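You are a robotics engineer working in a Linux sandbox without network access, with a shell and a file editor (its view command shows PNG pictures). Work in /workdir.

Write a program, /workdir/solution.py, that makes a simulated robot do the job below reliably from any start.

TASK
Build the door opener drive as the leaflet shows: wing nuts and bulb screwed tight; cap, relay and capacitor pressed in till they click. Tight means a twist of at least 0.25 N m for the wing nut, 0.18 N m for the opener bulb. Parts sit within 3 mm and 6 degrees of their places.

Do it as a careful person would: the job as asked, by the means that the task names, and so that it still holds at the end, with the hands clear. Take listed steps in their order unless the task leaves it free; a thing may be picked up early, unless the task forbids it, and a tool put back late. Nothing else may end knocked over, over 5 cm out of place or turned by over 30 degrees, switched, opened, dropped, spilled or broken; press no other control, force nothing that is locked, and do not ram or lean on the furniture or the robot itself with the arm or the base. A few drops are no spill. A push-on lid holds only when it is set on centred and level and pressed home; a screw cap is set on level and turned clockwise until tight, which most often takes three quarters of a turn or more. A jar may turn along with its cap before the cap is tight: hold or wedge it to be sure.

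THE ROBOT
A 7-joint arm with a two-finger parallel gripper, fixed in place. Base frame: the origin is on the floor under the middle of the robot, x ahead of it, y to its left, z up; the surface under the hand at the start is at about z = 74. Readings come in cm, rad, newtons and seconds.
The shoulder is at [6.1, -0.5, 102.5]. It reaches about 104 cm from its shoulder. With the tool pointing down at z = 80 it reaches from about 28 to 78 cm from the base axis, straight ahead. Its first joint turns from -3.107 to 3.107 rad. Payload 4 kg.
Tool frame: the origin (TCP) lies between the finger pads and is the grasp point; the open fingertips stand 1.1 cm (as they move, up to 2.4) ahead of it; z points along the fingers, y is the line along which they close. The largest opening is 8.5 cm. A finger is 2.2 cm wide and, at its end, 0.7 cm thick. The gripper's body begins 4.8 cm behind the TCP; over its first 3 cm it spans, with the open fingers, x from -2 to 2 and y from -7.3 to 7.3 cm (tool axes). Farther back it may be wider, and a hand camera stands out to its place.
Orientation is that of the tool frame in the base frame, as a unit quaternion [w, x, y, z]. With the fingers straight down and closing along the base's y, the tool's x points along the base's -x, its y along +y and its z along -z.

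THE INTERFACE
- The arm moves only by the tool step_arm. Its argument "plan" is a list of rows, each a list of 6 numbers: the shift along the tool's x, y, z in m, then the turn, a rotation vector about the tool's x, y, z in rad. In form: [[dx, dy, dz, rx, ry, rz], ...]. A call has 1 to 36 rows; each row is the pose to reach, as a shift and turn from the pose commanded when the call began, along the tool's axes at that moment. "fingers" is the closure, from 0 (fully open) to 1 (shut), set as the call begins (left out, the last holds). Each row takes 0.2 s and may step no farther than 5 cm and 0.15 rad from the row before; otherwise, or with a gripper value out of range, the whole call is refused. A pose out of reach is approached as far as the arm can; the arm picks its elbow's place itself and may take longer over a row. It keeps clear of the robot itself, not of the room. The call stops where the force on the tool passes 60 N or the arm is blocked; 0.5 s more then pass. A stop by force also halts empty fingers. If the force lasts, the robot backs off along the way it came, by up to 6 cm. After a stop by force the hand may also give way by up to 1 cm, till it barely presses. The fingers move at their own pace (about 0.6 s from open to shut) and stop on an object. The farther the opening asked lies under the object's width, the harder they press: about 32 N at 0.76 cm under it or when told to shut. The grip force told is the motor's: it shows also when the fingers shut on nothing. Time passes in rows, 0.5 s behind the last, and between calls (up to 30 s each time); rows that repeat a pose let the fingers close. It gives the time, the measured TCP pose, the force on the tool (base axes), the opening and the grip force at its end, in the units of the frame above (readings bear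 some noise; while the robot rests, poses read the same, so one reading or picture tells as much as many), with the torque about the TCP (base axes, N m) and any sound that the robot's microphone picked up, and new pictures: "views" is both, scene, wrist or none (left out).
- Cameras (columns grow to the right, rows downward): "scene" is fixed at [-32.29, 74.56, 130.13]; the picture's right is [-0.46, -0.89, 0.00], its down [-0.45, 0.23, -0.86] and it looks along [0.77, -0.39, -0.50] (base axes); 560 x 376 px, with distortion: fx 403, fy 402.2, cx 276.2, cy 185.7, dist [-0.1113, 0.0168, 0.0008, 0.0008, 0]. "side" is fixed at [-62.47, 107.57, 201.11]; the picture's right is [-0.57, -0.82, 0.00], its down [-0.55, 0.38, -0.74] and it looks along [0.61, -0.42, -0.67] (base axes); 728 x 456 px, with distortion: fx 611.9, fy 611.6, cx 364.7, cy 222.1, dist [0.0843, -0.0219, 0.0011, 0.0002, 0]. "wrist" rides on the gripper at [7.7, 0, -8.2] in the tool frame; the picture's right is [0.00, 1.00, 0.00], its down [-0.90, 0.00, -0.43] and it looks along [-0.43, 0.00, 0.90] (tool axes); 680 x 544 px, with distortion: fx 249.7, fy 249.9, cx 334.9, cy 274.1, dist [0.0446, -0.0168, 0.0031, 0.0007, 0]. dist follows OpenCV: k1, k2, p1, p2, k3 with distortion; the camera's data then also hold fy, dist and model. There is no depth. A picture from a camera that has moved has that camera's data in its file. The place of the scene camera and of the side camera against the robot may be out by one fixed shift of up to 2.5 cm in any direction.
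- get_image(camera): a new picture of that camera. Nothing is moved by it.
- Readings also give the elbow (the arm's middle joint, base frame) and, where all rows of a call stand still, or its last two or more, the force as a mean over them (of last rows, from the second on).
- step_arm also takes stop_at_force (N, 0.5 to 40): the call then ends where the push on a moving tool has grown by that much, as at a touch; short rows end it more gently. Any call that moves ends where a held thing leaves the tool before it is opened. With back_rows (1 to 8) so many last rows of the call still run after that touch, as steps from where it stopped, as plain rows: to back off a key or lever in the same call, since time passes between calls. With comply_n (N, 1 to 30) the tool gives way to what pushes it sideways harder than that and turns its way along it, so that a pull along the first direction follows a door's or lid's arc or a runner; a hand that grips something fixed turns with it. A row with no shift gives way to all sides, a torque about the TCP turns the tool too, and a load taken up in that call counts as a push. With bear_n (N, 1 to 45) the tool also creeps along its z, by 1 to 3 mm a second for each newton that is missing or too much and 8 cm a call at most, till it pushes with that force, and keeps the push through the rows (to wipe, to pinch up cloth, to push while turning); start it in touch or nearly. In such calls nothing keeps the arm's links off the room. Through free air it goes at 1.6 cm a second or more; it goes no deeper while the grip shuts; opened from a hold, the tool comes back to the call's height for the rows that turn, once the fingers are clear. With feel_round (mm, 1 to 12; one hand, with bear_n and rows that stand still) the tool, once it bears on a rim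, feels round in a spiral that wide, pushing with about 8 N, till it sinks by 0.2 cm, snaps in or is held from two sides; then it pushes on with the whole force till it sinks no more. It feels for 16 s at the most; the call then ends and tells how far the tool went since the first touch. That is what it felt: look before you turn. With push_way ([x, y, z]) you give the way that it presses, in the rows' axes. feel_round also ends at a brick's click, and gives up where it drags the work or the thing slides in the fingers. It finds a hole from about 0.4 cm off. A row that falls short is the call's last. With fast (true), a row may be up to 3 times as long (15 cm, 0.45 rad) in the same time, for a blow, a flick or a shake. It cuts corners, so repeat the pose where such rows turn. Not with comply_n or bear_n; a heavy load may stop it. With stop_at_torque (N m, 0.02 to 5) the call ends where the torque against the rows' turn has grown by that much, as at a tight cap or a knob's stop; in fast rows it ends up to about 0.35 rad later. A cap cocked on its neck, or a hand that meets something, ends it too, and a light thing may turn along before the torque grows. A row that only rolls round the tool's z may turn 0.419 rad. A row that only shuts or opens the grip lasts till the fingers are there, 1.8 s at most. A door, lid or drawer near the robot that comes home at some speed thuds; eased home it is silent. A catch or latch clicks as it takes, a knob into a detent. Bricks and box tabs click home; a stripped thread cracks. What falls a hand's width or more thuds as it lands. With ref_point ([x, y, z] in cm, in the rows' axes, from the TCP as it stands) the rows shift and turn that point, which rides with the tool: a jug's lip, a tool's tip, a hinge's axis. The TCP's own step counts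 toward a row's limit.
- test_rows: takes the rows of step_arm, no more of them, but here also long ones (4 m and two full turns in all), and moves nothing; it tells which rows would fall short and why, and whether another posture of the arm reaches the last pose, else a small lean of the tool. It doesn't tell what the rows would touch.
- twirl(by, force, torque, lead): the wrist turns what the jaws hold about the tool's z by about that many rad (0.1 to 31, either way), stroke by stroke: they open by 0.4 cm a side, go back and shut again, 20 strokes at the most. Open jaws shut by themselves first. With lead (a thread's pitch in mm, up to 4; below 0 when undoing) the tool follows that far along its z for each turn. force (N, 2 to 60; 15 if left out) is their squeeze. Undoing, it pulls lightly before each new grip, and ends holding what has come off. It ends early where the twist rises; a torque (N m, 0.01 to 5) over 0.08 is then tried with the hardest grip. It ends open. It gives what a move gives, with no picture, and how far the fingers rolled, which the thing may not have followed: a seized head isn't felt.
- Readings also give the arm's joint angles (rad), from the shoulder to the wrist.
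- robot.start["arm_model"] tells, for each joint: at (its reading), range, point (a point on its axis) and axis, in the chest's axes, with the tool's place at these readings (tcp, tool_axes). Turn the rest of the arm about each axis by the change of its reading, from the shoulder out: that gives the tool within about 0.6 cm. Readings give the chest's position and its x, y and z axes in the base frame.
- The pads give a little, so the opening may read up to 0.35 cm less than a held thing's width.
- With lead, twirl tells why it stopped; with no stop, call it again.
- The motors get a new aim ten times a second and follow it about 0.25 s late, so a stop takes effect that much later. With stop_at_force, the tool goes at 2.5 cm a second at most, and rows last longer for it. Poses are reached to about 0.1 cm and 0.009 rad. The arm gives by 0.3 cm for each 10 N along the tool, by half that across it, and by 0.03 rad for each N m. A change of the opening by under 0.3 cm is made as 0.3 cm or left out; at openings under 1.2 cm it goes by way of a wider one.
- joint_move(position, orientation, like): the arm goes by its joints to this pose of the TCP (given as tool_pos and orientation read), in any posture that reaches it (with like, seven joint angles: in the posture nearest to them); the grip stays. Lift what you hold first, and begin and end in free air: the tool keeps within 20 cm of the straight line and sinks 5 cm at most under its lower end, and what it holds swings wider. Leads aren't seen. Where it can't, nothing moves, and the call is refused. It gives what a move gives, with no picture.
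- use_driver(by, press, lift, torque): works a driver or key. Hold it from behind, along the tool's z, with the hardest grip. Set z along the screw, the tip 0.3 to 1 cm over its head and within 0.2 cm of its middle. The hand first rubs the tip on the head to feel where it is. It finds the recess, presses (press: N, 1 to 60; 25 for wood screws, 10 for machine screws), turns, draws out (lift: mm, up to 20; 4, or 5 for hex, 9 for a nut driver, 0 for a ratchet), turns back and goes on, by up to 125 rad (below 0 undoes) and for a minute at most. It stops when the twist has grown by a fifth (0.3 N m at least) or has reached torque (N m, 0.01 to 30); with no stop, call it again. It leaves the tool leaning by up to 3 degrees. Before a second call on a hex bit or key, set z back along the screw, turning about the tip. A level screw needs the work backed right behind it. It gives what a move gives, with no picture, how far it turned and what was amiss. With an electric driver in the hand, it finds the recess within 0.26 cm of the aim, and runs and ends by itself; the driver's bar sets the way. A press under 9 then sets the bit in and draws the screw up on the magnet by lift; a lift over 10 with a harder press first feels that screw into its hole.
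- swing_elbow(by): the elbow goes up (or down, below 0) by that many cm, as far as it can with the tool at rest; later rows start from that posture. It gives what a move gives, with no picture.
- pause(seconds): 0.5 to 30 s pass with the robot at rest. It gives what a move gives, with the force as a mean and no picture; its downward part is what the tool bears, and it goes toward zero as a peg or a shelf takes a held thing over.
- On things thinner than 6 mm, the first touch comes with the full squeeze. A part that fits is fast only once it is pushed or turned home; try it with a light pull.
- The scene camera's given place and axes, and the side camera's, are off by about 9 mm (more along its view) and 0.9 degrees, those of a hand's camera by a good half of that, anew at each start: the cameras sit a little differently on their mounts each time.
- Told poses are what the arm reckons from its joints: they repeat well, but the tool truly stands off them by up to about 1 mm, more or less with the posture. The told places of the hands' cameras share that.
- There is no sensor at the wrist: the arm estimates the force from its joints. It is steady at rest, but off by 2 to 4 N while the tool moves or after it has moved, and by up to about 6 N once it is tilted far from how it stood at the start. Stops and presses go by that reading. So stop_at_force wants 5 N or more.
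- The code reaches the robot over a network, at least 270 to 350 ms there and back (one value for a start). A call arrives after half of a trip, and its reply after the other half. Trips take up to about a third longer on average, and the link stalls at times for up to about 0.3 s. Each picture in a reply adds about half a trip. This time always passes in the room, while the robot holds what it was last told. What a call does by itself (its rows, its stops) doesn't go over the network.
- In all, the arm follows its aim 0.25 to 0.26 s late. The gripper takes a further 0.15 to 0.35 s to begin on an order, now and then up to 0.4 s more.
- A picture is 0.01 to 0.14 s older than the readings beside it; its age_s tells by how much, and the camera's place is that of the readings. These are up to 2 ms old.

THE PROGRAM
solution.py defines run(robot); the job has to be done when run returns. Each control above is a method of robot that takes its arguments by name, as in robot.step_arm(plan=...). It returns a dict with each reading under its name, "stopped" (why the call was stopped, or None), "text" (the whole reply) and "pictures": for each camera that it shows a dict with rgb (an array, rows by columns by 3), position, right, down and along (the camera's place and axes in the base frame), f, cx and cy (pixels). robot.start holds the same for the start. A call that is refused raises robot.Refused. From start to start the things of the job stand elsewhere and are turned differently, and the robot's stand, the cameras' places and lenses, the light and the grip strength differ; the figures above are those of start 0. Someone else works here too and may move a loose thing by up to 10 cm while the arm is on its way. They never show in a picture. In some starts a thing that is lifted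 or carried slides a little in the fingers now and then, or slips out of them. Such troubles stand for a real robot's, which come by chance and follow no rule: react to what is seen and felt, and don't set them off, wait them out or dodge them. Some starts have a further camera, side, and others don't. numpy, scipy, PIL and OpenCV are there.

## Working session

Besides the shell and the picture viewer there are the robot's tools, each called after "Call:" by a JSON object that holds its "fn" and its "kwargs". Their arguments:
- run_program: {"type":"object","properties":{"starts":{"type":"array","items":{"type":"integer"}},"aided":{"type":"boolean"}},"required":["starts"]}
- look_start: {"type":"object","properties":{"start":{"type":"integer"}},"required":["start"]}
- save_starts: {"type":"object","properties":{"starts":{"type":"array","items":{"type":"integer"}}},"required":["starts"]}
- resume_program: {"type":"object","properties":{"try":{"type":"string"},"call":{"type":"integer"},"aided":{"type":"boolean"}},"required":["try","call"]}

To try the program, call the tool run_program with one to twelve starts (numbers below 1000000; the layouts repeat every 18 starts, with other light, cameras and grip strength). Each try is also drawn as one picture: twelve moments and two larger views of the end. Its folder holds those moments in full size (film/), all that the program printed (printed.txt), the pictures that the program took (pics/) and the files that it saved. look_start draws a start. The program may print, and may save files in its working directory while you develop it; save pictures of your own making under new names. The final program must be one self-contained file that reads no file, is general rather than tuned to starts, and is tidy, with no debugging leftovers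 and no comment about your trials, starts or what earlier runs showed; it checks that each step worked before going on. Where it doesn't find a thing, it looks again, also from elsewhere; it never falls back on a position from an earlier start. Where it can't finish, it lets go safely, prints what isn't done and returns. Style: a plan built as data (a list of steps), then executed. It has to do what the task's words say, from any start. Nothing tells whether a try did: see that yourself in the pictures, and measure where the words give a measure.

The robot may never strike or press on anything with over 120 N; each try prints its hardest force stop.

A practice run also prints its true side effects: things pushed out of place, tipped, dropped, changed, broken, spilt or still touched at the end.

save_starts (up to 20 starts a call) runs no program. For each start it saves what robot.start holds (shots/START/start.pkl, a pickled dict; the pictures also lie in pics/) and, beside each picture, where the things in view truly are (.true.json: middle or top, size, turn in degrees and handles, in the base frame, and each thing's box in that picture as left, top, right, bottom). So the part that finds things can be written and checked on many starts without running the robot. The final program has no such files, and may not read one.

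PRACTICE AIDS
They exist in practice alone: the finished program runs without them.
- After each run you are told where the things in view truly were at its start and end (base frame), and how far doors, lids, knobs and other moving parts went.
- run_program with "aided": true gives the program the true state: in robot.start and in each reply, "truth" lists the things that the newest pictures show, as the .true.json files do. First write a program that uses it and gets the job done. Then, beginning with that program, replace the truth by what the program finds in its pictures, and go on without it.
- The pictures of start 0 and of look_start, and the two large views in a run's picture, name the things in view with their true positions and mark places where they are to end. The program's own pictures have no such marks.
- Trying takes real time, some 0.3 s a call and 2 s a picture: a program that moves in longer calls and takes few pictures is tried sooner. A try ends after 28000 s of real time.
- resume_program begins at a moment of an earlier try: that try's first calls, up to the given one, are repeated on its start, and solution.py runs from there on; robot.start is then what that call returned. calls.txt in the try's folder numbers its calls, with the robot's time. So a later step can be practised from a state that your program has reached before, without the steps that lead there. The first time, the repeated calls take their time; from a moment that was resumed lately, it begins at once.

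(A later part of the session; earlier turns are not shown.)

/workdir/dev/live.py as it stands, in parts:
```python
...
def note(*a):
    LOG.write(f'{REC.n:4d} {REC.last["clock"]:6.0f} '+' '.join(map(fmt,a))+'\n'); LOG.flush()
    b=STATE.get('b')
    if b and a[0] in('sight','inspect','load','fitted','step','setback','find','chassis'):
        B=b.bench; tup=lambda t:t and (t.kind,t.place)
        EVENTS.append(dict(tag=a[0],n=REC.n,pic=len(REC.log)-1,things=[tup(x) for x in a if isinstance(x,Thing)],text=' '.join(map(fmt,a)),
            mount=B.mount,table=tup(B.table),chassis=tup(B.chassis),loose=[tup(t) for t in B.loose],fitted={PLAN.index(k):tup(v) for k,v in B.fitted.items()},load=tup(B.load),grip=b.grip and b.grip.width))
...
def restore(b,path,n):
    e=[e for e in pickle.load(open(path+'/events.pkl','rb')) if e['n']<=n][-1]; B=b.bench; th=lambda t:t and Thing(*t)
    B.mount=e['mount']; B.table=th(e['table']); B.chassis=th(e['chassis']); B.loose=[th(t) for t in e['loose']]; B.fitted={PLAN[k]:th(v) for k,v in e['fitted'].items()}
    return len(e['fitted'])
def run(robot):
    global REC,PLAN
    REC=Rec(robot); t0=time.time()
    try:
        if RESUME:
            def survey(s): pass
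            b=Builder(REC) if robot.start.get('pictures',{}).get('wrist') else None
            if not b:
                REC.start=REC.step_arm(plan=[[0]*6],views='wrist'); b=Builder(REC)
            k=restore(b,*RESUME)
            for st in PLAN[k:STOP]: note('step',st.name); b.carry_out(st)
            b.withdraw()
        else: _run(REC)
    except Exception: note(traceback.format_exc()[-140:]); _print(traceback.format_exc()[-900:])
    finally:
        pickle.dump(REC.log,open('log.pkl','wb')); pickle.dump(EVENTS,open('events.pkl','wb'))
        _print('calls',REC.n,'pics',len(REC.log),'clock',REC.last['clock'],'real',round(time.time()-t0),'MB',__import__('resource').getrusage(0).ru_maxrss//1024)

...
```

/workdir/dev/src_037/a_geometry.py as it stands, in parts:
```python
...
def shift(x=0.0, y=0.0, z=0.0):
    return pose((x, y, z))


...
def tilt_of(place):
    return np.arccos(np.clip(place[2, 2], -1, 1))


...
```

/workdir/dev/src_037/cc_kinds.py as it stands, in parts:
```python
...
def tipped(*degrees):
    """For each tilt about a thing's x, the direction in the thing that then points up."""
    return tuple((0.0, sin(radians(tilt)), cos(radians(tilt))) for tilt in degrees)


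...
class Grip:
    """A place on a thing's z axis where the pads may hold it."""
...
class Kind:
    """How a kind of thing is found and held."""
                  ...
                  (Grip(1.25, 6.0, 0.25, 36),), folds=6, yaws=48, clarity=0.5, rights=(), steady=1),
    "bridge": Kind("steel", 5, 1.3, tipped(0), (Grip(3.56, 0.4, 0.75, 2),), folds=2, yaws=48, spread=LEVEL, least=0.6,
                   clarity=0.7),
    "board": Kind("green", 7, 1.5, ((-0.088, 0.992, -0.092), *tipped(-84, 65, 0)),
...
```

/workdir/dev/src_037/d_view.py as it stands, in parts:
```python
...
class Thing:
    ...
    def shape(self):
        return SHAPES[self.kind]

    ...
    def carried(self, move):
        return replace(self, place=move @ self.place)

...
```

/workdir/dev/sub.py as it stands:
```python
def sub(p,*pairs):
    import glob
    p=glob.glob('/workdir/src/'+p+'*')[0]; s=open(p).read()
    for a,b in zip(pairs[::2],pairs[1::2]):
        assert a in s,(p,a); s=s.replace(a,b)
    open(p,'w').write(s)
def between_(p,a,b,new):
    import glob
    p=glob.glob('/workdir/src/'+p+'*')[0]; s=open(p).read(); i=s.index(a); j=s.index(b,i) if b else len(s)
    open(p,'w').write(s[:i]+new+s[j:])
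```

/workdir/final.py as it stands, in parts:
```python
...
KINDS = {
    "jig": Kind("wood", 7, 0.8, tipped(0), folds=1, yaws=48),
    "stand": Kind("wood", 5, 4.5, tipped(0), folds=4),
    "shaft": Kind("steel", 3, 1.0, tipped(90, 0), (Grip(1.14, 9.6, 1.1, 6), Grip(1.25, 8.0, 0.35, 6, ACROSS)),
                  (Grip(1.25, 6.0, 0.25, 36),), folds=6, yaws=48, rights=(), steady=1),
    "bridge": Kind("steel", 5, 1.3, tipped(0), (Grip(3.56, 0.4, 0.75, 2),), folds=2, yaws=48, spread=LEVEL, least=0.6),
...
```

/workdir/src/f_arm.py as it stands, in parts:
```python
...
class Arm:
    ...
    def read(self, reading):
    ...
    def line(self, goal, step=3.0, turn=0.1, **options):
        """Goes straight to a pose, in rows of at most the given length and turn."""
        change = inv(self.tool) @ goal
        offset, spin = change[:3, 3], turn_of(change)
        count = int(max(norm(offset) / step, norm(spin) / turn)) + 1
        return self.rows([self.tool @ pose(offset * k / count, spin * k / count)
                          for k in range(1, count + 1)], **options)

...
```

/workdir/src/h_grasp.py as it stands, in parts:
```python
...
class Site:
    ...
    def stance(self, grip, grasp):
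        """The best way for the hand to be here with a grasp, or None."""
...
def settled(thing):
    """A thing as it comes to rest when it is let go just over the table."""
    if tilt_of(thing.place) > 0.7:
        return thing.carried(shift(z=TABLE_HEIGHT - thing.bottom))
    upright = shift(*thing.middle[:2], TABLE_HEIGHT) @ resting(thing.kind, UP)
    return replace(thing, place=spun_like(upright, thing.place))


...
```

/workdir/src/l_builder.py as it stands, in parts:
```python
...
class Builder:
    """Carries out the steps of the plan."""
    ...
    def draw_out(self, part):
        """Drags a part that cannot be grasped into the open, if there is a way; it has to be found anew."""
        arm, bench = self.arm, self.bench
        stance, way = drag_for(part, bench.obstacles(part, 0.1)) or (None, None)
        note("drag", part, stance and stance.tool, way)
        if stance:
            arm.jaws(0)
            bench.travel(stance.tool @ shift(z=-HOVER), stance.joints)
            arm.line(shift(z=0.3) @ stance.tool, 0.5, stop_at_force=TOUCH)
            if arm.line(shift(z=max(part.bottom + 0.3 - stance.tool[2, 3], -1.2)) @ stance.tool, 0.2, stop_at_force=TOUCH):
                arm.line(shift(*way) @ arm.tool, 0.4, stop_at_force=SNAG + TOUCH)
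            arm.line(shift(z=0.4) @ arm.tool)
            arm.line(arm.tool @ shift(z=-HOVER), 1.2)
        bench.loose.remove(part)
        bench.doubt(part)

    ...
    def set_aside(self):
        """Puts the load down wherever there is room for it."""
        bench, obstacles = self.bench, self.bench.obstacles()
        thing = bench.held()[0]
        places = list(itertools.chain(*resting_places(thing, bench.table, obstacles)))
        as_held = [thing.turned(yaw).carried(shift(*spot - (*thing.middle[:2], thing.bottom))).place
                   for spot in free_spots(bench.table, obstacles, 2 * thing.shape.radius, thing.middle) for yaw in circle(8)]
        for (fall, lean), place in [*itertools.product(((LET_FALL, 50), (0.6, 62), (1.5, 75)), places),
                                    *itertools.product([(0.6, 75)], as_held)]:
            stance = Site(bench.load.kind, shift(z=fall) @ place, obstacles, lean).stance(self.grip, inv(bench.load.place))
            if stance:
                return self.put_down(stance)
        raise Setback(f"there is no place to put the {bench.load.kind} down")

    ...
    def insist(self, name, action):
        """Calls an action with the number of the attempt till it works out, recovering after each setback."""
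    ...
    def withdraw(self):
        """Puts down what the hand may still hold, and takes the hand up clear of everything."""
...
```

Call:
{"fn": "resume_program", "kwargs": {"try": "037_start0", "call": 625, "aided": true}}

```text
start 0: the program ran to its end; ended at 2202 s after 140 calls; force stops 0; side effects: do bridge is still touched; picture: runs/038_start0/film.png
truly, at the start (base frame, cm): flanged bearing middle [27.2, 35.0, 75.0], turned 139.0 degrees; flanged bearing middle [30.5, 53.8, 75.0], turned -141.0 degrees; drive shaft middle [34.3, 62.6, 80.4], turned -45.0 degrees; nylon gear middle [22.2, 48.1, 75.6], turned -57.0 degrees; shaft spacer middle [25.9, 56.7, 74.6], turned -46.0 degrees; bearing bridge middle [20.8, 66.8, 75.3], turned 45.0 degrees; chain sprocket middle [86.0, 23.8, 74.8], turned 173.0 degrees; control board middle [76.5, 38.7, 74.8], turned 48.0 degrees; wing nut middle [73.8, 9.5, 75.0], turned -16.0 degrees; wing nut middle [62.0, 6.1, 75.0], turned -3.0 degrees; shaft cap middle [56.1, 14.5, 74.8], turned 127.0 degrees; motor capacitor middle [38.2, 22.2, 75.7], turned 173.0 degrees; motor relay middle [52.5, 6.6, 75.5], turned 165.0 degrees; opener bulb middle [46.3, 15.0, 75.9], turned -107.0 degrees; opener chassis middle [44.5, 37.5, 78.6], turned -45.0 degrees
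truly, at the end (base frame, cm): flanged bearing middle [41.8, 37.1, 75.8], turned 60.0 degrees; flanged bearing middle [30.5, 53.8, 75.0], turned -141.0 degrees; drive shaft middle [41.8, 37.1, 80.3], turned -56.0 degrees; nylon gear middle [41.8, 37.1, 78.5], turned 64.0 degrees; shaft spacer middle [41.8, 37.1, 80.7], turned -87.0 degrees; bearing bridge middle [15.3, 52.3, 81.8], turned 167.0 degrees; chain sprocket middle [86.0, 23.8, 74.8], turned 173.0 degrees; control board middle [76.5, 38.7, 74.8], turned 48.0 degrees; wing nut middle [73.8, 9.5, 75.0], turned -16.0 degrees; wing nut middle [62.0, 6.1, 75.0], turned -3.0 degrees; shaft cap middle [56.1, 14.5, 74.8], turned 127.0 degrees; motor capacitor middle [38.2, 22.2, 75.7], turned 173.0 degrees; motor relay middle [52.5, 6.6, 75.5], turned 165.0 degrees; opener bulb middle [46.3, 15.0, 75.9], turned -107.0 degrees; opener chassis middle [44.1, 37.3, 78.6], turned -46.0 degrees; leaflet middle [59.6, 65.1, 87.3], turned -61.0 degrees
bridge: there was no way to grasp the bridge where it lay
bridge: there was no way to grasp the bridge where it lay
bridge: there is no place to put the bridge down
bridge: there is no place to put the bridge down
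bridge: there is no place to put the bridge down
bridge: there is no place to put the bridge down
bridge: there is no place to put the bridge down
bridge: there is no place to put the bridge down
bridge: there is no place to put the bridge down
Traceback (most recent call last):
  File "<string>", line 68, in run
  File "/workdir/src/l_builder.py", line 354, in carry_out
    self.insist(step.name, lambda _: self.fit(step))
    ~~~~~~~~~~~^^^^^^^^^^^^^^^^^^^^^^^^^^^^^^^^^^^^^
  File "/workdir/src/l_builder.py", line 344, in insist
    raise Setback(f"the {name} has failed {ATTEMPTS} times")
<run_path>.Setback: the bridge has failed 9 times

calls 140 pics 34 clock 2201.4 real 242 MB 301
```

```bash
cd /workdir && grep -v -e " chassis 0" -e setback runs/038_start0/log.txt | cut -c1-190 | head -40; grep -B1 -A8 "fingers': 1.0" runs/038_start0/trace.txt | head -24 | cut -c1-150
```

```text
   1   1791 step bridge
  13   1824 drag <[31.99 33.5  74.39] tilt1.3 yaw135 err[-0.31 -1.6  -1.01] t39 y135.0> [31.99 33.5  77.22] [  0. 180.   0.] [-3.23 -1.34  0.  ]
  21   1852 PRINT bridge: there was no way to grasp the bridge where it lay
  32   1871 find at seat 0.21 <[42.1  37.29 82.38] tilt1.6 yaw-44 err[9.8  2.19 6.98] t38 y135.0> pic8 [0.21 0.15] [ 0.06 -0.02  0.21]
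  53   1941 find on table 0.65 <[32.26 35.25 74.66] tilt0.6 yaw135 err[-0.04  0.15 -0.74] t38 y135.0> [0.65 0.65]
  62   1959 inspect bridge 0.63 <[32.17 35.14 75.36] tilt36.3 yaw135 err[-0.13  0.04 -0.04] t38 y135.0> pic18 [0.63 0.5  0.5 ]
  62   1959 drag <[32.17 35.14 75.36] tilt36.3 yaw135 err[-0.13  0.04 -0.04] t38 y135.0> [32.17 35.14 79.12] [  0. 180.   0.] [-4.62 -1.91  0.  ]
  70   1999 PRINT bridge: there was no way to grasp the bridge where it lay
  81   2018 find at seat 0.23 <[42.1  37.37 86.65] tilt2.8 yaw-44 err[10.4   2.67 11.45] t28 y135.0> pic21 [0.23 0.17] [-0.02  0.05  4.48]
 102   2088 inspect bridge 0.66 <[31.64 34.71 75.19] tilt27.2 yaw135 err[-0.06  0.01 -0.01] t28 y135.0> pic28 [0.61 0.45 0.66]
 106   2116 sight bridge 0.66 <[31.69 34.72 75.19] tilt27.2 yaw135 err[-0.01  0.02 -0.01] t28 y135.0> pic29
 106   2116 carry w4.136505299359889 17>None c3.5 open6.1/0.0 seat=False
 110   2128 width 1.67 4.14 1.31
 124   2161 inspect bridge 0.65 <[15.34 52.35 75.77] tilt93.0 yaw-13 err[-0.06 -0.05 -0.03] t90 y167.0> pic32 [0.65 0.23 0.19]
 128   2183 sight bridge 0.84 <[15.32 52.35 75.78] tilt87.7 yaw-13 err[-0.08 -0.05 -0.02] t90 y167.0> pic33
 128   2183 carry w0.7300000000000002 2>None c1.7 open3.2/0.0 seat=False
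 132   2191 width 0.81 0.73 0.07
 133   2193 PRINT bridge: there is no place to put the bridge down
 134   2194 PRINT bridge: there is no place to put the bridge down
 135   2195 PRINT bridge: there is no place to put the bridge down
 136   2197 PRINT bridge: there is no place to put the bridge down
 137   2198 PRINT bridge: there is no place to put the bridge down
 138   2199 PRINT bridge: there is no place to put the bridge down
 139   2200 PRINT bridge: there is no place to put the bridge down
 140   2201 der.py", line 344, in insist
    raise Setback(f"the {name} has failed {ATTEMPTS} times")
<run_path>.Setback: the bridge has failed 9 times

13 step_arm 1 {} [-0.0, 0.0, 0.0, 0.0, -0.0, -0.0] -> [43.69, 36.12, 95.12] F[-1.0, -0.9, 0.7] w4.21 q[0.62, 0.56, 0.02, 1.44, -0.3, 1.13, -1.25] 
14 step_arm 1 {'fingers': 1.0} [-0.0, 0.0, 0.0, 0.0, -0.0, -0.0] -> [43.69, 36.12, 95.12] F[-0.9, -0.8, 0.9] w0.0 q[0.62, 0.56, 0.02, 1.44, -0.3, 1.13
15 joint_move 0 {'position': [31.99, 33.5, 83.72]}  -> [32.02, 33.52, 83.74] F[1.0, 0.5, 1.6] w0.0 q[0.89, 0.55, -0.02, 1.88, 0.02, 0.71, 2.21] 
16 step_arm 1 {} [0.0, -0.0, 0.0, -0.0, -0.0, -0.6] -> [31.98, 33.47, 83.75] F[-0.3, 1.2, 1.5] w0.0 q[0.89, 0.55, -0.03, 1.88, 0.02, 0.71, 2.22] 
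17 step_arm 13 {'stop_at_force': 8} [-0.0, 0.0, 6.2, 0.0, 0.0, 0.4] -> [31.96, 33.51, 78.11] F[-1.1, -0.4, 2.1] w0.0 q[0.9, 0.66, -0.02, 1.92, 0.02, 0
18 step_arm 11 {'stop_at_force': 8} [-0.0, -0.0, 2.1, 0.0, 0.0, 0.4] -> [31.98, 33.52, 78.13] F[-1.0, -0.3, 2.8] w0.0 q[0.9, 0.66, -0.02, 1.92, 0.02, 
19 step_arm 9 {'stop_at_force': 20} [3.2, -1.3, -0.0, -0.0, 0.0, 0.0] -> [28.72, 32.24, 78.09] F[1.0, 0.3, 1.8] w0.0 q[0.94, 0.62, -0.02, 2.03, 0.03, 
20 step_arm 1 {} [-0.0, -0.0, -0.4, 0.0, -0.0, -0.0] -> [28.7, 32.15, 78.56] F[-0.5, -0.2, 0.5] w0.0 q[0.94, 0.61, -0.02, 2.02, 0.03, 0.5, 2.17] 
21 step_arm 6 {} [-0.0, 0.0, -6.5, -0.0, -0.0, 0.0] -> [28.72, 32.2, 85.04] F[0.0, -0.1, 0.7] w0.0 q[0.92, 0.47, -0.05, 1.97, 0.04, 0.7, 2.16] 
22 step_arm 1 {'fingers': 0.65} [0.0, 0.0, 0.0, -0.0, 0.0, 0.0] -> [28.73, 32.21, 85.02] F[-0.1, -0.1, 0.7] w3.0 q[0.92, 0.47, -0.05, 1.97, 0.04, 0.7,
--
62 step_arm 1 {} [0.0, 0.0, 0.0, 0.0, -0.0, -0.0] -> [37.9, 39.73, 89.88] F[0.2, 0.4, 0.0] w3.0 q[0.72, 0.76, -0.0, 1.28, -0.28, 1.34, -2.21] 
63 step_arm 1 {'fingers': 1.0} [0.0, 0.0, -0.0, 0.0, -0.0, -0.0] -> [37.9, 39.73, 89.88] F[0.2, 0.5, 0.0] w0.0 q[0.72, 0.76, -0.0, 1.28, -0.28, 1.34, 
64 joint_move 0 {'position': [32.17, 35.14, 85.62]}  -> [32.19, 35.17, 85.64] F[0.2, 0.1, 0.8] w0.0 q[0.92, 0.54, -0.01, 1.81, 0.01, 0.8, 2.21] 
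65 step_arm 1 {} [0.0, -0.0, 0.0, -0.2, 0.0, 0.0] -> [32.13, 35.09, 85.63] F[0.2, 0.5, 1.8] w0.0 q[0.92, 0.54, -0.01, 1.82, 0.01, 0.79, 2.21] 
66 step_arm 13 {'stop_at_force': 8} [-0.0, 0.1, 6.2, -0.4, -0.0, 0.0] -> [32.15, 35.18, 79.36] F[0.7, -0.8, 0.7] w0.0 q[0.92, 0.65, -0.02, 1.87, 0.02,
67 step_arm 8 {'stop_at_force': 8} [-0.0, -0.0, 1.4, 0.4, 0.4, -0.0] -> [32.22, 35.21, 78.83] F[-1.2, 0.5, 2.0] w0.0 q[0.92, 0.66, -0.01, 1.88, 0.01, 
68 step_arm 13 {'stop_at_force': 20} [4.6, -1.9, -0.0, -0.0, 0.0, -0.0] -> [27.51, 33.29, 78.84] F[-1.7, 1.1, 1.5] w0.0 q[0.98, 0.61, -0.02, 2.01, 0.0
69 step_arm 1 {} [0.0, 0.0, -0.4, -0.0, 0.0, 0.0] -> [27.53, 33.27, 79.23] F[0.1, 0.3, -0.3] w0.0 q[0.98, 0.6, -0.02, 2.01, 0.02, 0.53, 2.13] 
70 step_arm 6 {} [0.0, 0.0, -6.5, -0.0, 0.0, 0.0] -> [27.59, 33.29, 85.7] F[-1.2, 1.0, 1.2] w0.0 q[0.98, 0.46, -0.02, 1.95, 0.01, 0.72, 2.14] 
71 step_arm 1 {'fingers': 0.65} [-0.0, 0.0, 0.0, -0.0, -0.0, -0.0] -> [27.58, 33.29, 85.7] F[-1.3, 0.6, 1.6] w3.0 q[0.98, 0.46, -0.02, 1.95, 0.01, 0.7
--
109 step_arm 13 {'stop_at_force': 10} [1.0, -0.3, 6.3, 0.1, -0.1, 0.1] -> [32.18, 34.06, 76.92] F[-0.2, -0.4, 0.6] w6.21 q[1.12, 0.75, 0.01, 1.84, 0.4
110 step_arm 1 {'fingers': 1.0} [-0.0, 0.0, 0.0, -0.0, 0.0, 0.0] -> [33.29, 34.84, 77.27] F[18.1, 8.0, 1.3] w1.67 q[1.12, 0.75, 0.01, 1.82, 0.46, 0.7,
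```

```bash
cd /workdir && python - <<'E'
exec(open('/workdir/dev/sub.py').read())
sub('cc_kinds','''    "bridge": Kind("steel", 5, 1.3, tipped(0), (Grip(3.56, 0.4, 0.75, 2),), folds=2, yaws=48, spread=LEVEL, least=0.6,
                   clarity=0.7),''','''    "bridge": Kind("steel", 5, 1.3, tipped(0, 90), (Grip(3.56, 0.4, 0.75, 2),), folds=2, yaws=48, spread=LEVEL,
                   least=0.6, clarity=0.7, rights=(0, 17, 34, 51, -17, -34, -51), steady=1),''')
sub('l_builder','obstacles, 2 * thing.shape.radius, thing.middle)','obstacles, thing.shape.radius + 2, thing.middle)',
'''            arm.line(shift(z=0.3) @ stance.tool, 0.5, stop_at_force=TOUCH)
            if arm.line(shift(z=max(part.bottom + 0.3 - stance.tool[2, 3], -1.2)) @ stance.tool, 0.2, stop_at_force=TOUCH):
                arm.line(shift(*way) @ arm.tool, 0.4, stop_at_force=SNAG + TOUCH)
            arm.line(shift(z=0.4) @ arm.tool)
''','''            if (arm.line(shift(z=0.3) @ stance.tool, 0.5, stop_at_force=TOUCH)
                    or arm.line(shift(z=-1.2) @ stance.tool, 0.2, stop_at_force=TOUCH)):
                arm.line(shift(*way) @ arm.tool, 0.3, bear_n=10, comply_n=20, push_way=(-arm.tool[2, :3]).tolist())
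            arm.line(shift(z=max(stance.tool[2, 3] - arm.tool[2, 3], 0.4)) @ arm.tool, 0.5)
''')
E
cat > dev/t_drag.py <<'E'
def _run(robot):
    b=Builder(robot); B=b.bench; k=restore(b,*RESTORE); STATE['b']=b
    st=PLAN[k]; B.loose=[t for t in B.loose if t.kind!=st.kind]
    b.shunned,b.last_seen=[],np.array(SPOT)
    try: b.insist(st.name,lambda _:b.fit(st))
    except Setback as e: note('FAILED',str(e))
    b.withdraw()
E
python - <<'E'
s=open('/workdir/dev/live.py').read()
s=s.replace("        else: _run(REC)","        else:\n            if not REC.start.get('pictures',{}).get('wrist'): REC.start=REC.step_arm(plan=[[0]*6],views='wrist')\n            _run(REC)")
open('/workdir/dev/live.py','w').write(s)
E
cat > solution.py <<'E'
RESUME=None; STOP=5; RESTORE=('/workdir/runs/037_start0',625); SPOT=(25,30,75); TEST='t_drag.py'
exec(open('/workdir/dev/live.py').read())
E
```

```text
(no output)
```

Call:
{"fn": "resume_program", "kwargs": {"try": "037_start0", "call": 625, "aided": true}}

```text
start 0: the program ran to its end; ended at 4944 s after 1076 calls; force stops 0; side effects: none; picture: runs/039_start0/film.png
truly, at the start (base frame, cm): flanged bearing middle [27.2, 35.0, 75.0], turned 139.0 degrees; flanged bearing middle [30.5, 53.8, 75.0], turned -141.0 degrees; drive shaft middle [34.3, 62.6, 80.4], turned -45.0 degrees; nylon gear middle [22.2, 48.1, 75.6], turned -57.0 degrees; shaft spacer middle [25.9, 56.7, 74.6], turned -46.0 degrees; bearing bridge middle [20.8, 66.8, 75.3], turned 45.0 degrees; chain sprocket middle [86.0, 23.8, 74.8], turned 173.0 degrees; control board middle [76.5, 38.7, 74.8], turned 48.0 degrees; wing nut middle [73.8, 9.5, 75.0], turned -16.0 degrees; wing nut middle [62.0, 6.1, 75.0], turned -3.0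 degrees; shaft cap middle [56.1, 14.5, 74.8], turned 127.0 degrees; motor capacitor middle [38.2, 22.2, 75.7], turned 173.0 degrees; motor relay middle [52.5, 6.6, 75.5], turned 165.0 degrees; opener bulb middle [46.3, 15.0, 75.9], turned -107.0 degrees; opener chassis middle [44.5, 37.5, 78.6], turned -45.0 degrees
truly, at the end (base frame, cm): flanged bearing middle [30.5, 53.8, 75.0], turned -141.0 degrees; drive shaft middle [42.1, 37.2, 80.3], turned -58.0 degrees; nylon gear middle [42.1, 37.1, 78.5], turned 63.0 degrees; shaft spacer middle [42.1, 37.2, 80.7], turned -87.0 degrees; bearing bridge middle [17.8, 50.5, 75.8], turned -180.0 degrees; chain sprocket middle [86.0, 23.8, 74.8], turned 173.0 degrees; control board middle [76.5, 38.7, 74.8], turned 48.0 degrees; wing nut middle [73.8, 9.5, 75.0], turned -16.0 degrees; wing nut middle [62.0, 6.1, 75.0], turned -3.0 degrees; shaft cap middle [56.1, 14.5, 74.8], turned 127.0 degrees; motor capacitor middle [38.2, 22.2, 75.7], turned 173.0 degrees; motor relay middle [52.5, 6.6, 75.5], turned 165.0 degrees; opener bulb middle [46.3, 15.0, 75.9], turned -107.0 degrees; opener chassis middle [44.4, 37.3, 78.6], turned -45.0 degrees; leaflet middle [59.6, 65.1, 87.3], turned -61.0 degrees
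bridge: the bridge cannot be brought into the right grasp
bridge: the bridge cannot be brought into the right grasp
bridge: the bridge cannot be brought into the right grasp
bridge: the bridge cannot be brought into the right grasp
bridge: the bridge cannot be brought into the right grasp
bridge: the bridge cannot be brought into the right grasp
bridge: the bridge cannot be brought into the right grasp
bridge: the bridge cannot be brought into the right grasp
bridge: the bridge cannot be brought into the right grasp
calls 1076 pics 201 clock 4944.0 real 1539 MB 263
```

```bash
cd /workdir && grep -v -e " chassis 0" -e setback runs/039_start0/log.txt | cut -c1-190 | head -40; grep -B2 -A1 "bear_n': 10, 'comply" runs/039_start0/trace.txt | head -24 | cut -c1-250
```

```text
  10   1812 find on table 0.68 <[32.31 35.17 74.61] tilt1.2 yaw135 err[ 0.01  0.07 -0.79] t39 y135.0> [0.68 0.67]
  19   1836 inspect bridge 0.64 <[32.22 35.17 75.45] tilt142.8 yaw-45 err[-0.08  0.07  0.05] t39 y135.0> pic7 [0.64 0.52 0.4  0.51]
  23   1861 sight bridge 0.65 <[32.19 35.15 75.45] tilt37.4 yaw-45 err[-0.11  0.05  0.05] t39 y135.0> pic8
  23   1861 carry w3.265611278866234 0>None c3.0 open5.3/0.0 seat=False
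  27   1873 width 1.08 3.27 0.59
  41   1913 inspect bridge 0.70 <[14.91 51.45 75.77] tilt89.6 yaw-0 err[-0.09  0.05 -0.03] t90 y180.0> pic11 [0.65 0.24 0.7  0.22]
  44   1927 sight bridge 0.86 <[14.95 51.49 75.76] tilt89.7 yaw-0 err[-0.05  0.09 -0.04] t90 y180.0> pic12
  44   1927 carry w0.7402152598051075 0>None c1.3 open3.2/0.0 seat=False
  48   1935 width 0.81 0.74 0.06
  62   1963 inspect bridge 0.67 <[18.35 50.3  75.75] tilt89.5 yaw1 err[-0.05 -0.   -0.05] t90 y-179.0> pic15 [0.62 0.23 0.67 0.67]
  66   1985 sight bridge 0.87 <[18.39 50.27 75.74] tilt89.6 yaw1 err[-0.01 -0.03 -0.06] t90 y-179.0> pic16
  66   1985 carry w0.7300000000000002 0>None c1.4 open3.2/0.0 seat=False
  70   1993 width 0.81 0.73 0.05
  84   2030 inspect bridge 0.68 <[17.96 50.56 75.75] tilt90.1 yaw1 err[-0.04  0.06 -0.05] t90 y-179.0> pic19 [0.63 0.22 0.68 0.67]
  88   2053 sight bridge 0.87 <[17.97 50.52 75.75] tilt89.9 yaw1 err[-0.03  0.02 -0.05] t90 y-179.0> pic20
  88   2053 carry w0.7300000000000002 0>None c1.3 open3.2/0.0 seat=False
  92   2060 width 0.81 0.73 0.05
 106   2097 inspect bridge 0.69 <[17.81 50.55 75.76] tilt89.9 yaw1 err[-0.09  0.05 -0.04] t90 y-179.0> pic23 [0.64 0.22 0.68 0.69]
 110   2119 sight bridge 0.87 <[17.81 50.51 75.77] tilt89.7 yaw1 err[-0.09  0.01 -0.03] t90 y-179.0> pic24
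 110   2119 carry w0.7300000000000002 0>None c1.3 open3.2/0.0 seat=False
 114   2127 width 0.81 0.73 0.06
 128   2164 inspect bridge 0.68 <[17.95 50.62 75.73] tilt89.8 yaw1 err[-0.05  0.02 -0.07] t90 y-179.0> pic27 [0.63 0.24 0.68 0.67]
 128   2164 PRINT bridge: the bridge cannot be brought into the right grasp
 134   2189 sight bridge 0.86 <[17.96 50.62 75.73] tilt90.0 yaw1 err[-0.04  0.02 -0.07] t90 y-179.0> pic28
 134   2189 carry w0.7300000000000002 0>None c1.3 open3.2/0.0 seat=False
 138   2197 width 0.81 0.73 0.07
 152   2234 inspect bridge 0.65 <[17.96 50.68 75.75] tilt89.7 yaw2 err[-0.04  0.08 -0.05] t90 y-178.0> pic31 [0.61 0.25 0.65 0.65]
 156   2256 sight bridge 0.86 <[17.97 50.66 75.75] tilt89.9 yaw2 err[-0.03  0.06 -0.05] t90 y-178.0> pic32
 156   2256 carry w0.7300000000000002 0>None c1.3 open3.2/0.0 seat=False
 160   2264 width 0.81 0.73 0.09
 174   2300 inspect bridge 0.66 <[17.91 50.59 75.73] tilt89.3 yaw2 err[-0.09 -0.01 -0.07] t90 y-178.0> pic35 [0.61 0.21 0.64 0.66]
 177   2314 sight bridge 0.86 <[17.93 50.58 75.74] tilt88.7 yaw2 err[-0.07 -0.02 -0.06] t90 y-178.0> pic36
 177   2314 carry w0.8744645227153963 0>None c0.9 open3.2/0.0 seat=False
 181   2322 width 0.81 0.87 0.04
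 195   2350 inspect bridge 0.67 <[18.   50.6  75.75] tilt89.6 yaw-0 err[-0.1   0.   -0.05] t90 y180.0> pic39 [0.62 0.2  0.67 0.66]
 199   2372 sight bridge 0.86 <[18.05 50.59 75.74] tilt89.9 yaw-0 err[-0.05 -0.01 -0.06] t90 y180.0> pic40
 203   2386 sight bridge 0.87 <[18.03 50.64 75.75] tilt89.7 yaw0 err[-0.07  0.04 -0.05] t90 y180.0> pic41
 207   2399 sight bridge 0.86 <[18.01 50.58 75.75] tilt89.6 yaw-0 err[-0.09 -0.02 -0.05] t90 y180.0> pic42
 207   2399 carry w0.742597435962981 0>None c2.1 open3.2/0.0 seat=False
 212   2416 width 0.81 0.74 0.01
```

```bash
cd /workdir && sed -i 's/rights=(0, 17, 34, 51, -17, -34, -51), steady=1/rights=(0, 17, 62, -62), steady=1/' src/cc_kinds.py && cat dev/chain.py && timeout 500 python dev/chain.py 1 4 table bridge:90
```

```text
# offline: can the planner bring a tipped thing to its seat?   chain.py SEED N where(table|chassis) kind:tilt ...
exec(open('/workdir/dev/env.py').read())
rng=np.random.default_rng(int(sys.argv[1])); N=int(sys.argv[2]); where=sys.argv[3]
runs=sorted(glob.glob('/workdir/runs/03[12]_start*')); EV={r:pickle.load(open(r+'/events.pkl','rb')) for r in runs}
ln=lambda t:round(np.degrees(np.arccos(np.clip(-t.tool[2,2],-1,1))))
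for arg in sys.argv[4:]:
    kind,rest=arg.split(':'); step=[s for s in PLAN if s.kind==kind][-1]; k=PLAN.index(step)
    up=KINDS[kind].rests[int(rest[1:])] if rest[0]=='r' else tipped(float(rest))[0]; res=[]; t0=time.time()
    for n in range(N):
        es=[]
        while not es: es=[e for e in EV[runs[rng.integers(len(runs))]] if e['tag']=='step' and len(e['fitted'])==k and any(t[0]==kind for t in e['loose'])]
        e=es[0]; B=Bench.__new__(Bench); th=lambda t:t and Thing(*t)
        B.table=th(e['table']); B.chassis=th(e['chassis']); B.loose=[th(t) for t in e['loose']]; B.fitted={PLAN[k]:th(v) for k,v in e['fitted'].items()}
        old=[t for t in B.loose if t.kind==kind][0]; B.loose.remove(old); ob=Obstacles(B.table,[t for t in B.things() if t.kind!='floor'])
        while 1:
            p=old.middle*(1,1,0)+rng.normal(0,7,3)*(1,1,0) if where=='table' else moved(B.chassis.place,(*(np.array(step.spot)+rng.normal(0,5,2)),0))
            p=B.ground_under(p); part=Thing(kind,shift(*p)@about_z(rng.uniform(0,7))@resting(kind,up))
            if ob.tree.query(moved(part.place,part.shape.cloud))[0].min()>0.4 and box_gaps(part.shape.box*0.5+part.shape.middle*0.5,moved(inv(part.place),ob.points))[0]>0.3 and moved(ob.onto_table,p)[1]>3:
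                c=moved(inv(B.chassis.place),p)
                if not(-16.3<c[0]<-8.8 and -0.9<c[1]<5.4): break
        b=Builder.__new__(Builder); b.bench=B; b.shunned=[]; s=f'r{norm((p-SHOULDER)[:2]):.0f}' if where=='table' else f'({c[0]:.0f},{c[1]:.0f})'
        for c in range(5):
            B.loose.append(part)
            try: t=b.plan(part,step,not c)
            except Setback: s+=' NONE'; break
            finally: B.loose.remove(part)
            if not t.put:
                s+=f' R{t.grip.width:.1f}:{ln(t.pick)}c{t.cost:.1f}'
                B.arm=Arm.__new__(Arm); B.arm.tool=t.pick.tool; B.load=Thing(kind,inv(t.pick.tool)@t.pick.place); b.grip=t.grip; b.put_down=lambda st:st
                try: t.put=b.set_aside(); s+=f'>{ln(t.put)}/{np.degrees(tilt_of(t.put.place)):.0f}'
                except Setback: s+=' NOPUT'; break
                if where!='table': break
            else:
                s+=f' w{t.grip.width}:{ln(t.pick)}>{ln(t.put)}/{np.degrees(tilt_of(t.put.place)):.0f}'
                if t.to_seat or where!='table': break
            part=settled(Thing(kind,t.put.place))
        else: s+=' LOOP'
        res.append(s)
    print(arg,f'{(time.time()-t0)/N:.0f}s',' | '.join(res),flush=True)
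bridge:90 7s r77 R1.0:17c5.9>17/90 R0.7:0c1.9>28/62 R1.0:17c4.9>17/62 R1.0:17c4.9>17/62 R1.0:17c4.9>17/62 LOOP | r64 R0.7:0c1.3>28/62 R1.0:17c4.8>17/62 R1.0:17c4.8>17/62 R1.0:17c4.8>17/62 R1.0:17c4.8>17/62 LOOP | r66 R0.7:0c1.4>28/62 R1.0:17c4.8>17/62 R1.0:17c4.8>17/62 R1.0:17c4.8>17/62 R1.0:17c4.8>17/62 LOOP | r80 R1.1:34c9.1>34/90 R1.2:34c7.0>34/90 R1.2:34c7.0>34/90 R1.2:34c7.0>34/90 R1.2:34c7.0>34/90 LOOP
```

```bash
cd /workdir && python - <<'E'
exec(open('/workdir/dev/sub.py').read())
sub('h_grasp','    if tilt_of(thing.place) > 0.7:\n        return thing.carried(shift(z=TABLE','    if tilt_of(thing.place) > radians(max((34, *KINDS[thing.kind].rights))) + 0.1:\n        return thing.carried(shift(z=TABLE')
E
python dev/build.py; grep -n ".\{121,\}" src/*.py | grep -v "note(" | cut -c1-175
```

```text
used once: []
lines 2414 long: [(403, 124), (407, 121), (410, 123), (432, 125), (437, 125), (438, 137), (753, 121), (839, 123), (896, 121), (968, 122), (1023, 121), (1071, 123), (1087, 131), (1099, 127), (1312, 122), (1354, 121), (1358, 121), (1477, 128), (1578, 129), (1623, 124), (1672, 125), (1679, 124), (1751, 124), (1787, 121), (1907, 121), (2176, 125), (2179, 123), (2234, 121)]
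src/c_shape.py:185:        *(patch("grey white", rounded(3.03, 0.96, 0, 1), x, y, 0.4) for x, y in ((11.8, 1.7), (11.4, -2.2), (-12.2, -3.1))),
src/c_shape.py:189:        lathe("hole", [(0, -16.0), (2.45, -16.0), (2.45, -8.8), (0, -8.8)], 12, False).at(shift(0, 2.25, 4.0) @ ALONG_X),
src/c_shape.py:192:    "jig": Shape(block("wood", (-5.05, 9.45), (-2.2, 2.2), (0, 0.6)), block("wood", (-9.45, -5.05), (-2.2, 2.2), (0, 2.5)),
src/c_shape.py:214:                    *(patch("steel hole", disc(radius), x, 0, 0.72) for radius, x in ((1.04, 0), (0.45, -5.8), (0.45, 5.8))),
src/c_shape.py:219:                      lathe("black black hole", [(1.19, 0.45), (1.19, 1.57), (hexagon(1.18), 1.57), (hexagon(1.18), 0.45)])),
src/c_shape.py:220:    "cap": Shape(lathe("hole red red red red", [(0.45, 1.1), (0.45, 0), (0.88, 0), (0.88, 1.38), (0.72, 1.55), (0, 1.55)]), spacing=0.3),
src/d_view.py:208:        total += robust_step(twist_columns(axes, points, pulls), offsets, weights, np.array(spread, float), total, reach)
src/e_search.py:67:            sums[k] += (weights * likeness(samples[..., :3], expected)).sum(axis=1), 0.9 * weights.sum(axis=1) + 0.1 * area
src/e_search.py:124:    scored = sorted((best_nearby(guess, layers, square(reach, reach / 4)) for guess in guesses), key=first, reverse=True)
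src/e_search.py:196:    rims = (refine(Thing("shoulder", shaft.place @ about_z(spin)), [view], (0.1, 0.1, 0.02, 0, 0, 0), reaches=(3, 2, 1.5))
src/e_search.py:251:            fits.append(settle(guesses, {view: layers[view] for view in near}, others, 0.4 + 0.45 * SHAPES[kind].radius))
src/e_search.py:299:    return [((-x, x), (y, y + width)), ((-x, x), (-y, -y - width)), ((x, x + width), (-y, y)), ((-x, -x - width), (-y, y))]
src/e_search.py:315:        warmth, seen = np.moveaxis(view.sample(np.dstack([view.colours[..., 1], view.cover(blockers)]), view.project(grid)), -1, 0)
src/e_search.py:327:            share, total, squares = cv2.split(cv2.filter2D(moments, -1, kernel / kernel.sum(), borderType=cv2.BORDER_CONSTANT))
src/h_grasp.py:35:    """The tool's poses in the thing's frame and their costs: for each way to close and lean, several depths and sides."""
src/h_grasp.py:77:            one, other = (padded[way * padded[:, 1] > (way * padded[:, 1]).max() - 0.08].mean(axis=0) for way in (-1, 1))
src/h_grasp.py:81:                cost = 4 * askew + 3 * max(0.6 + contact[2] - tip, 0) + abs(contact[0] - side) + 0.5 * norm(contact[::2])
src/h_grasp.py:200:            stances.append(Stance(3 * norm(tilt) + strain(joints).min(), thing.place, tool, joints[strain(joints).argmin()], 0))
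src/i_bench.py:7:OVERVIEWS = [((x, y), (0.9 * x, y - 2, 36), (-90, 90)) for x, y in ((0, -5), (30, -10), (42, 2), (28, 18), (-28, 16), (-32, -6))]
src/i_bench.py:52:        return self.chassis.place @ shift(*step.spot, step.set_down) @ about_z(sum(yaw_of(shaft.place) for shaft in shafts))
src/i_bench.py:101:            view = self.look_from(frame(at, target - at, -heading(side)) @ about_x(-0.35) @ inv(self.lens) for side in sides)
src/i_bench.py:108:        return [self.look_at(moved(place, (*target, 0)), moved(place, eye) + higher * UP, yaw_of(place) + np.radians(sides))
src/i_bench.py:181:                self.chassis = Thing("chassis", shift(*chassis.place[:2, 3], TABLE_HEIGHT) @ about_z(yaw_of(chassis.place)))
src/i_bench.py:219:                self.loose.append(Thing("rest", shift(*thing.place[:2, 3], TABLE_HEIGHT) @ about_z(yaw_of(thing.place))))
src/i_bench.py:343:            for stand in (other for other in others if other.kind == "stand" and distance(other.place, thing.place) < 2):
src/l_builder.py:135:                   for spot in free_spots(bench.table, obstacles, thing.shape.radius + 2, thing.middle) for yaw in circle(8)]
src/l_builder.py:138:            stance = Site(bench.load.kind, shift(z=fall) @ place, obstacles, lean).stance(self.grip, inv(bench.load.place))
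src/l_builder.py:194:        """Lowers the load into its seat, feeling for the way where it gets stuck; returns the opening to let go with."""
```

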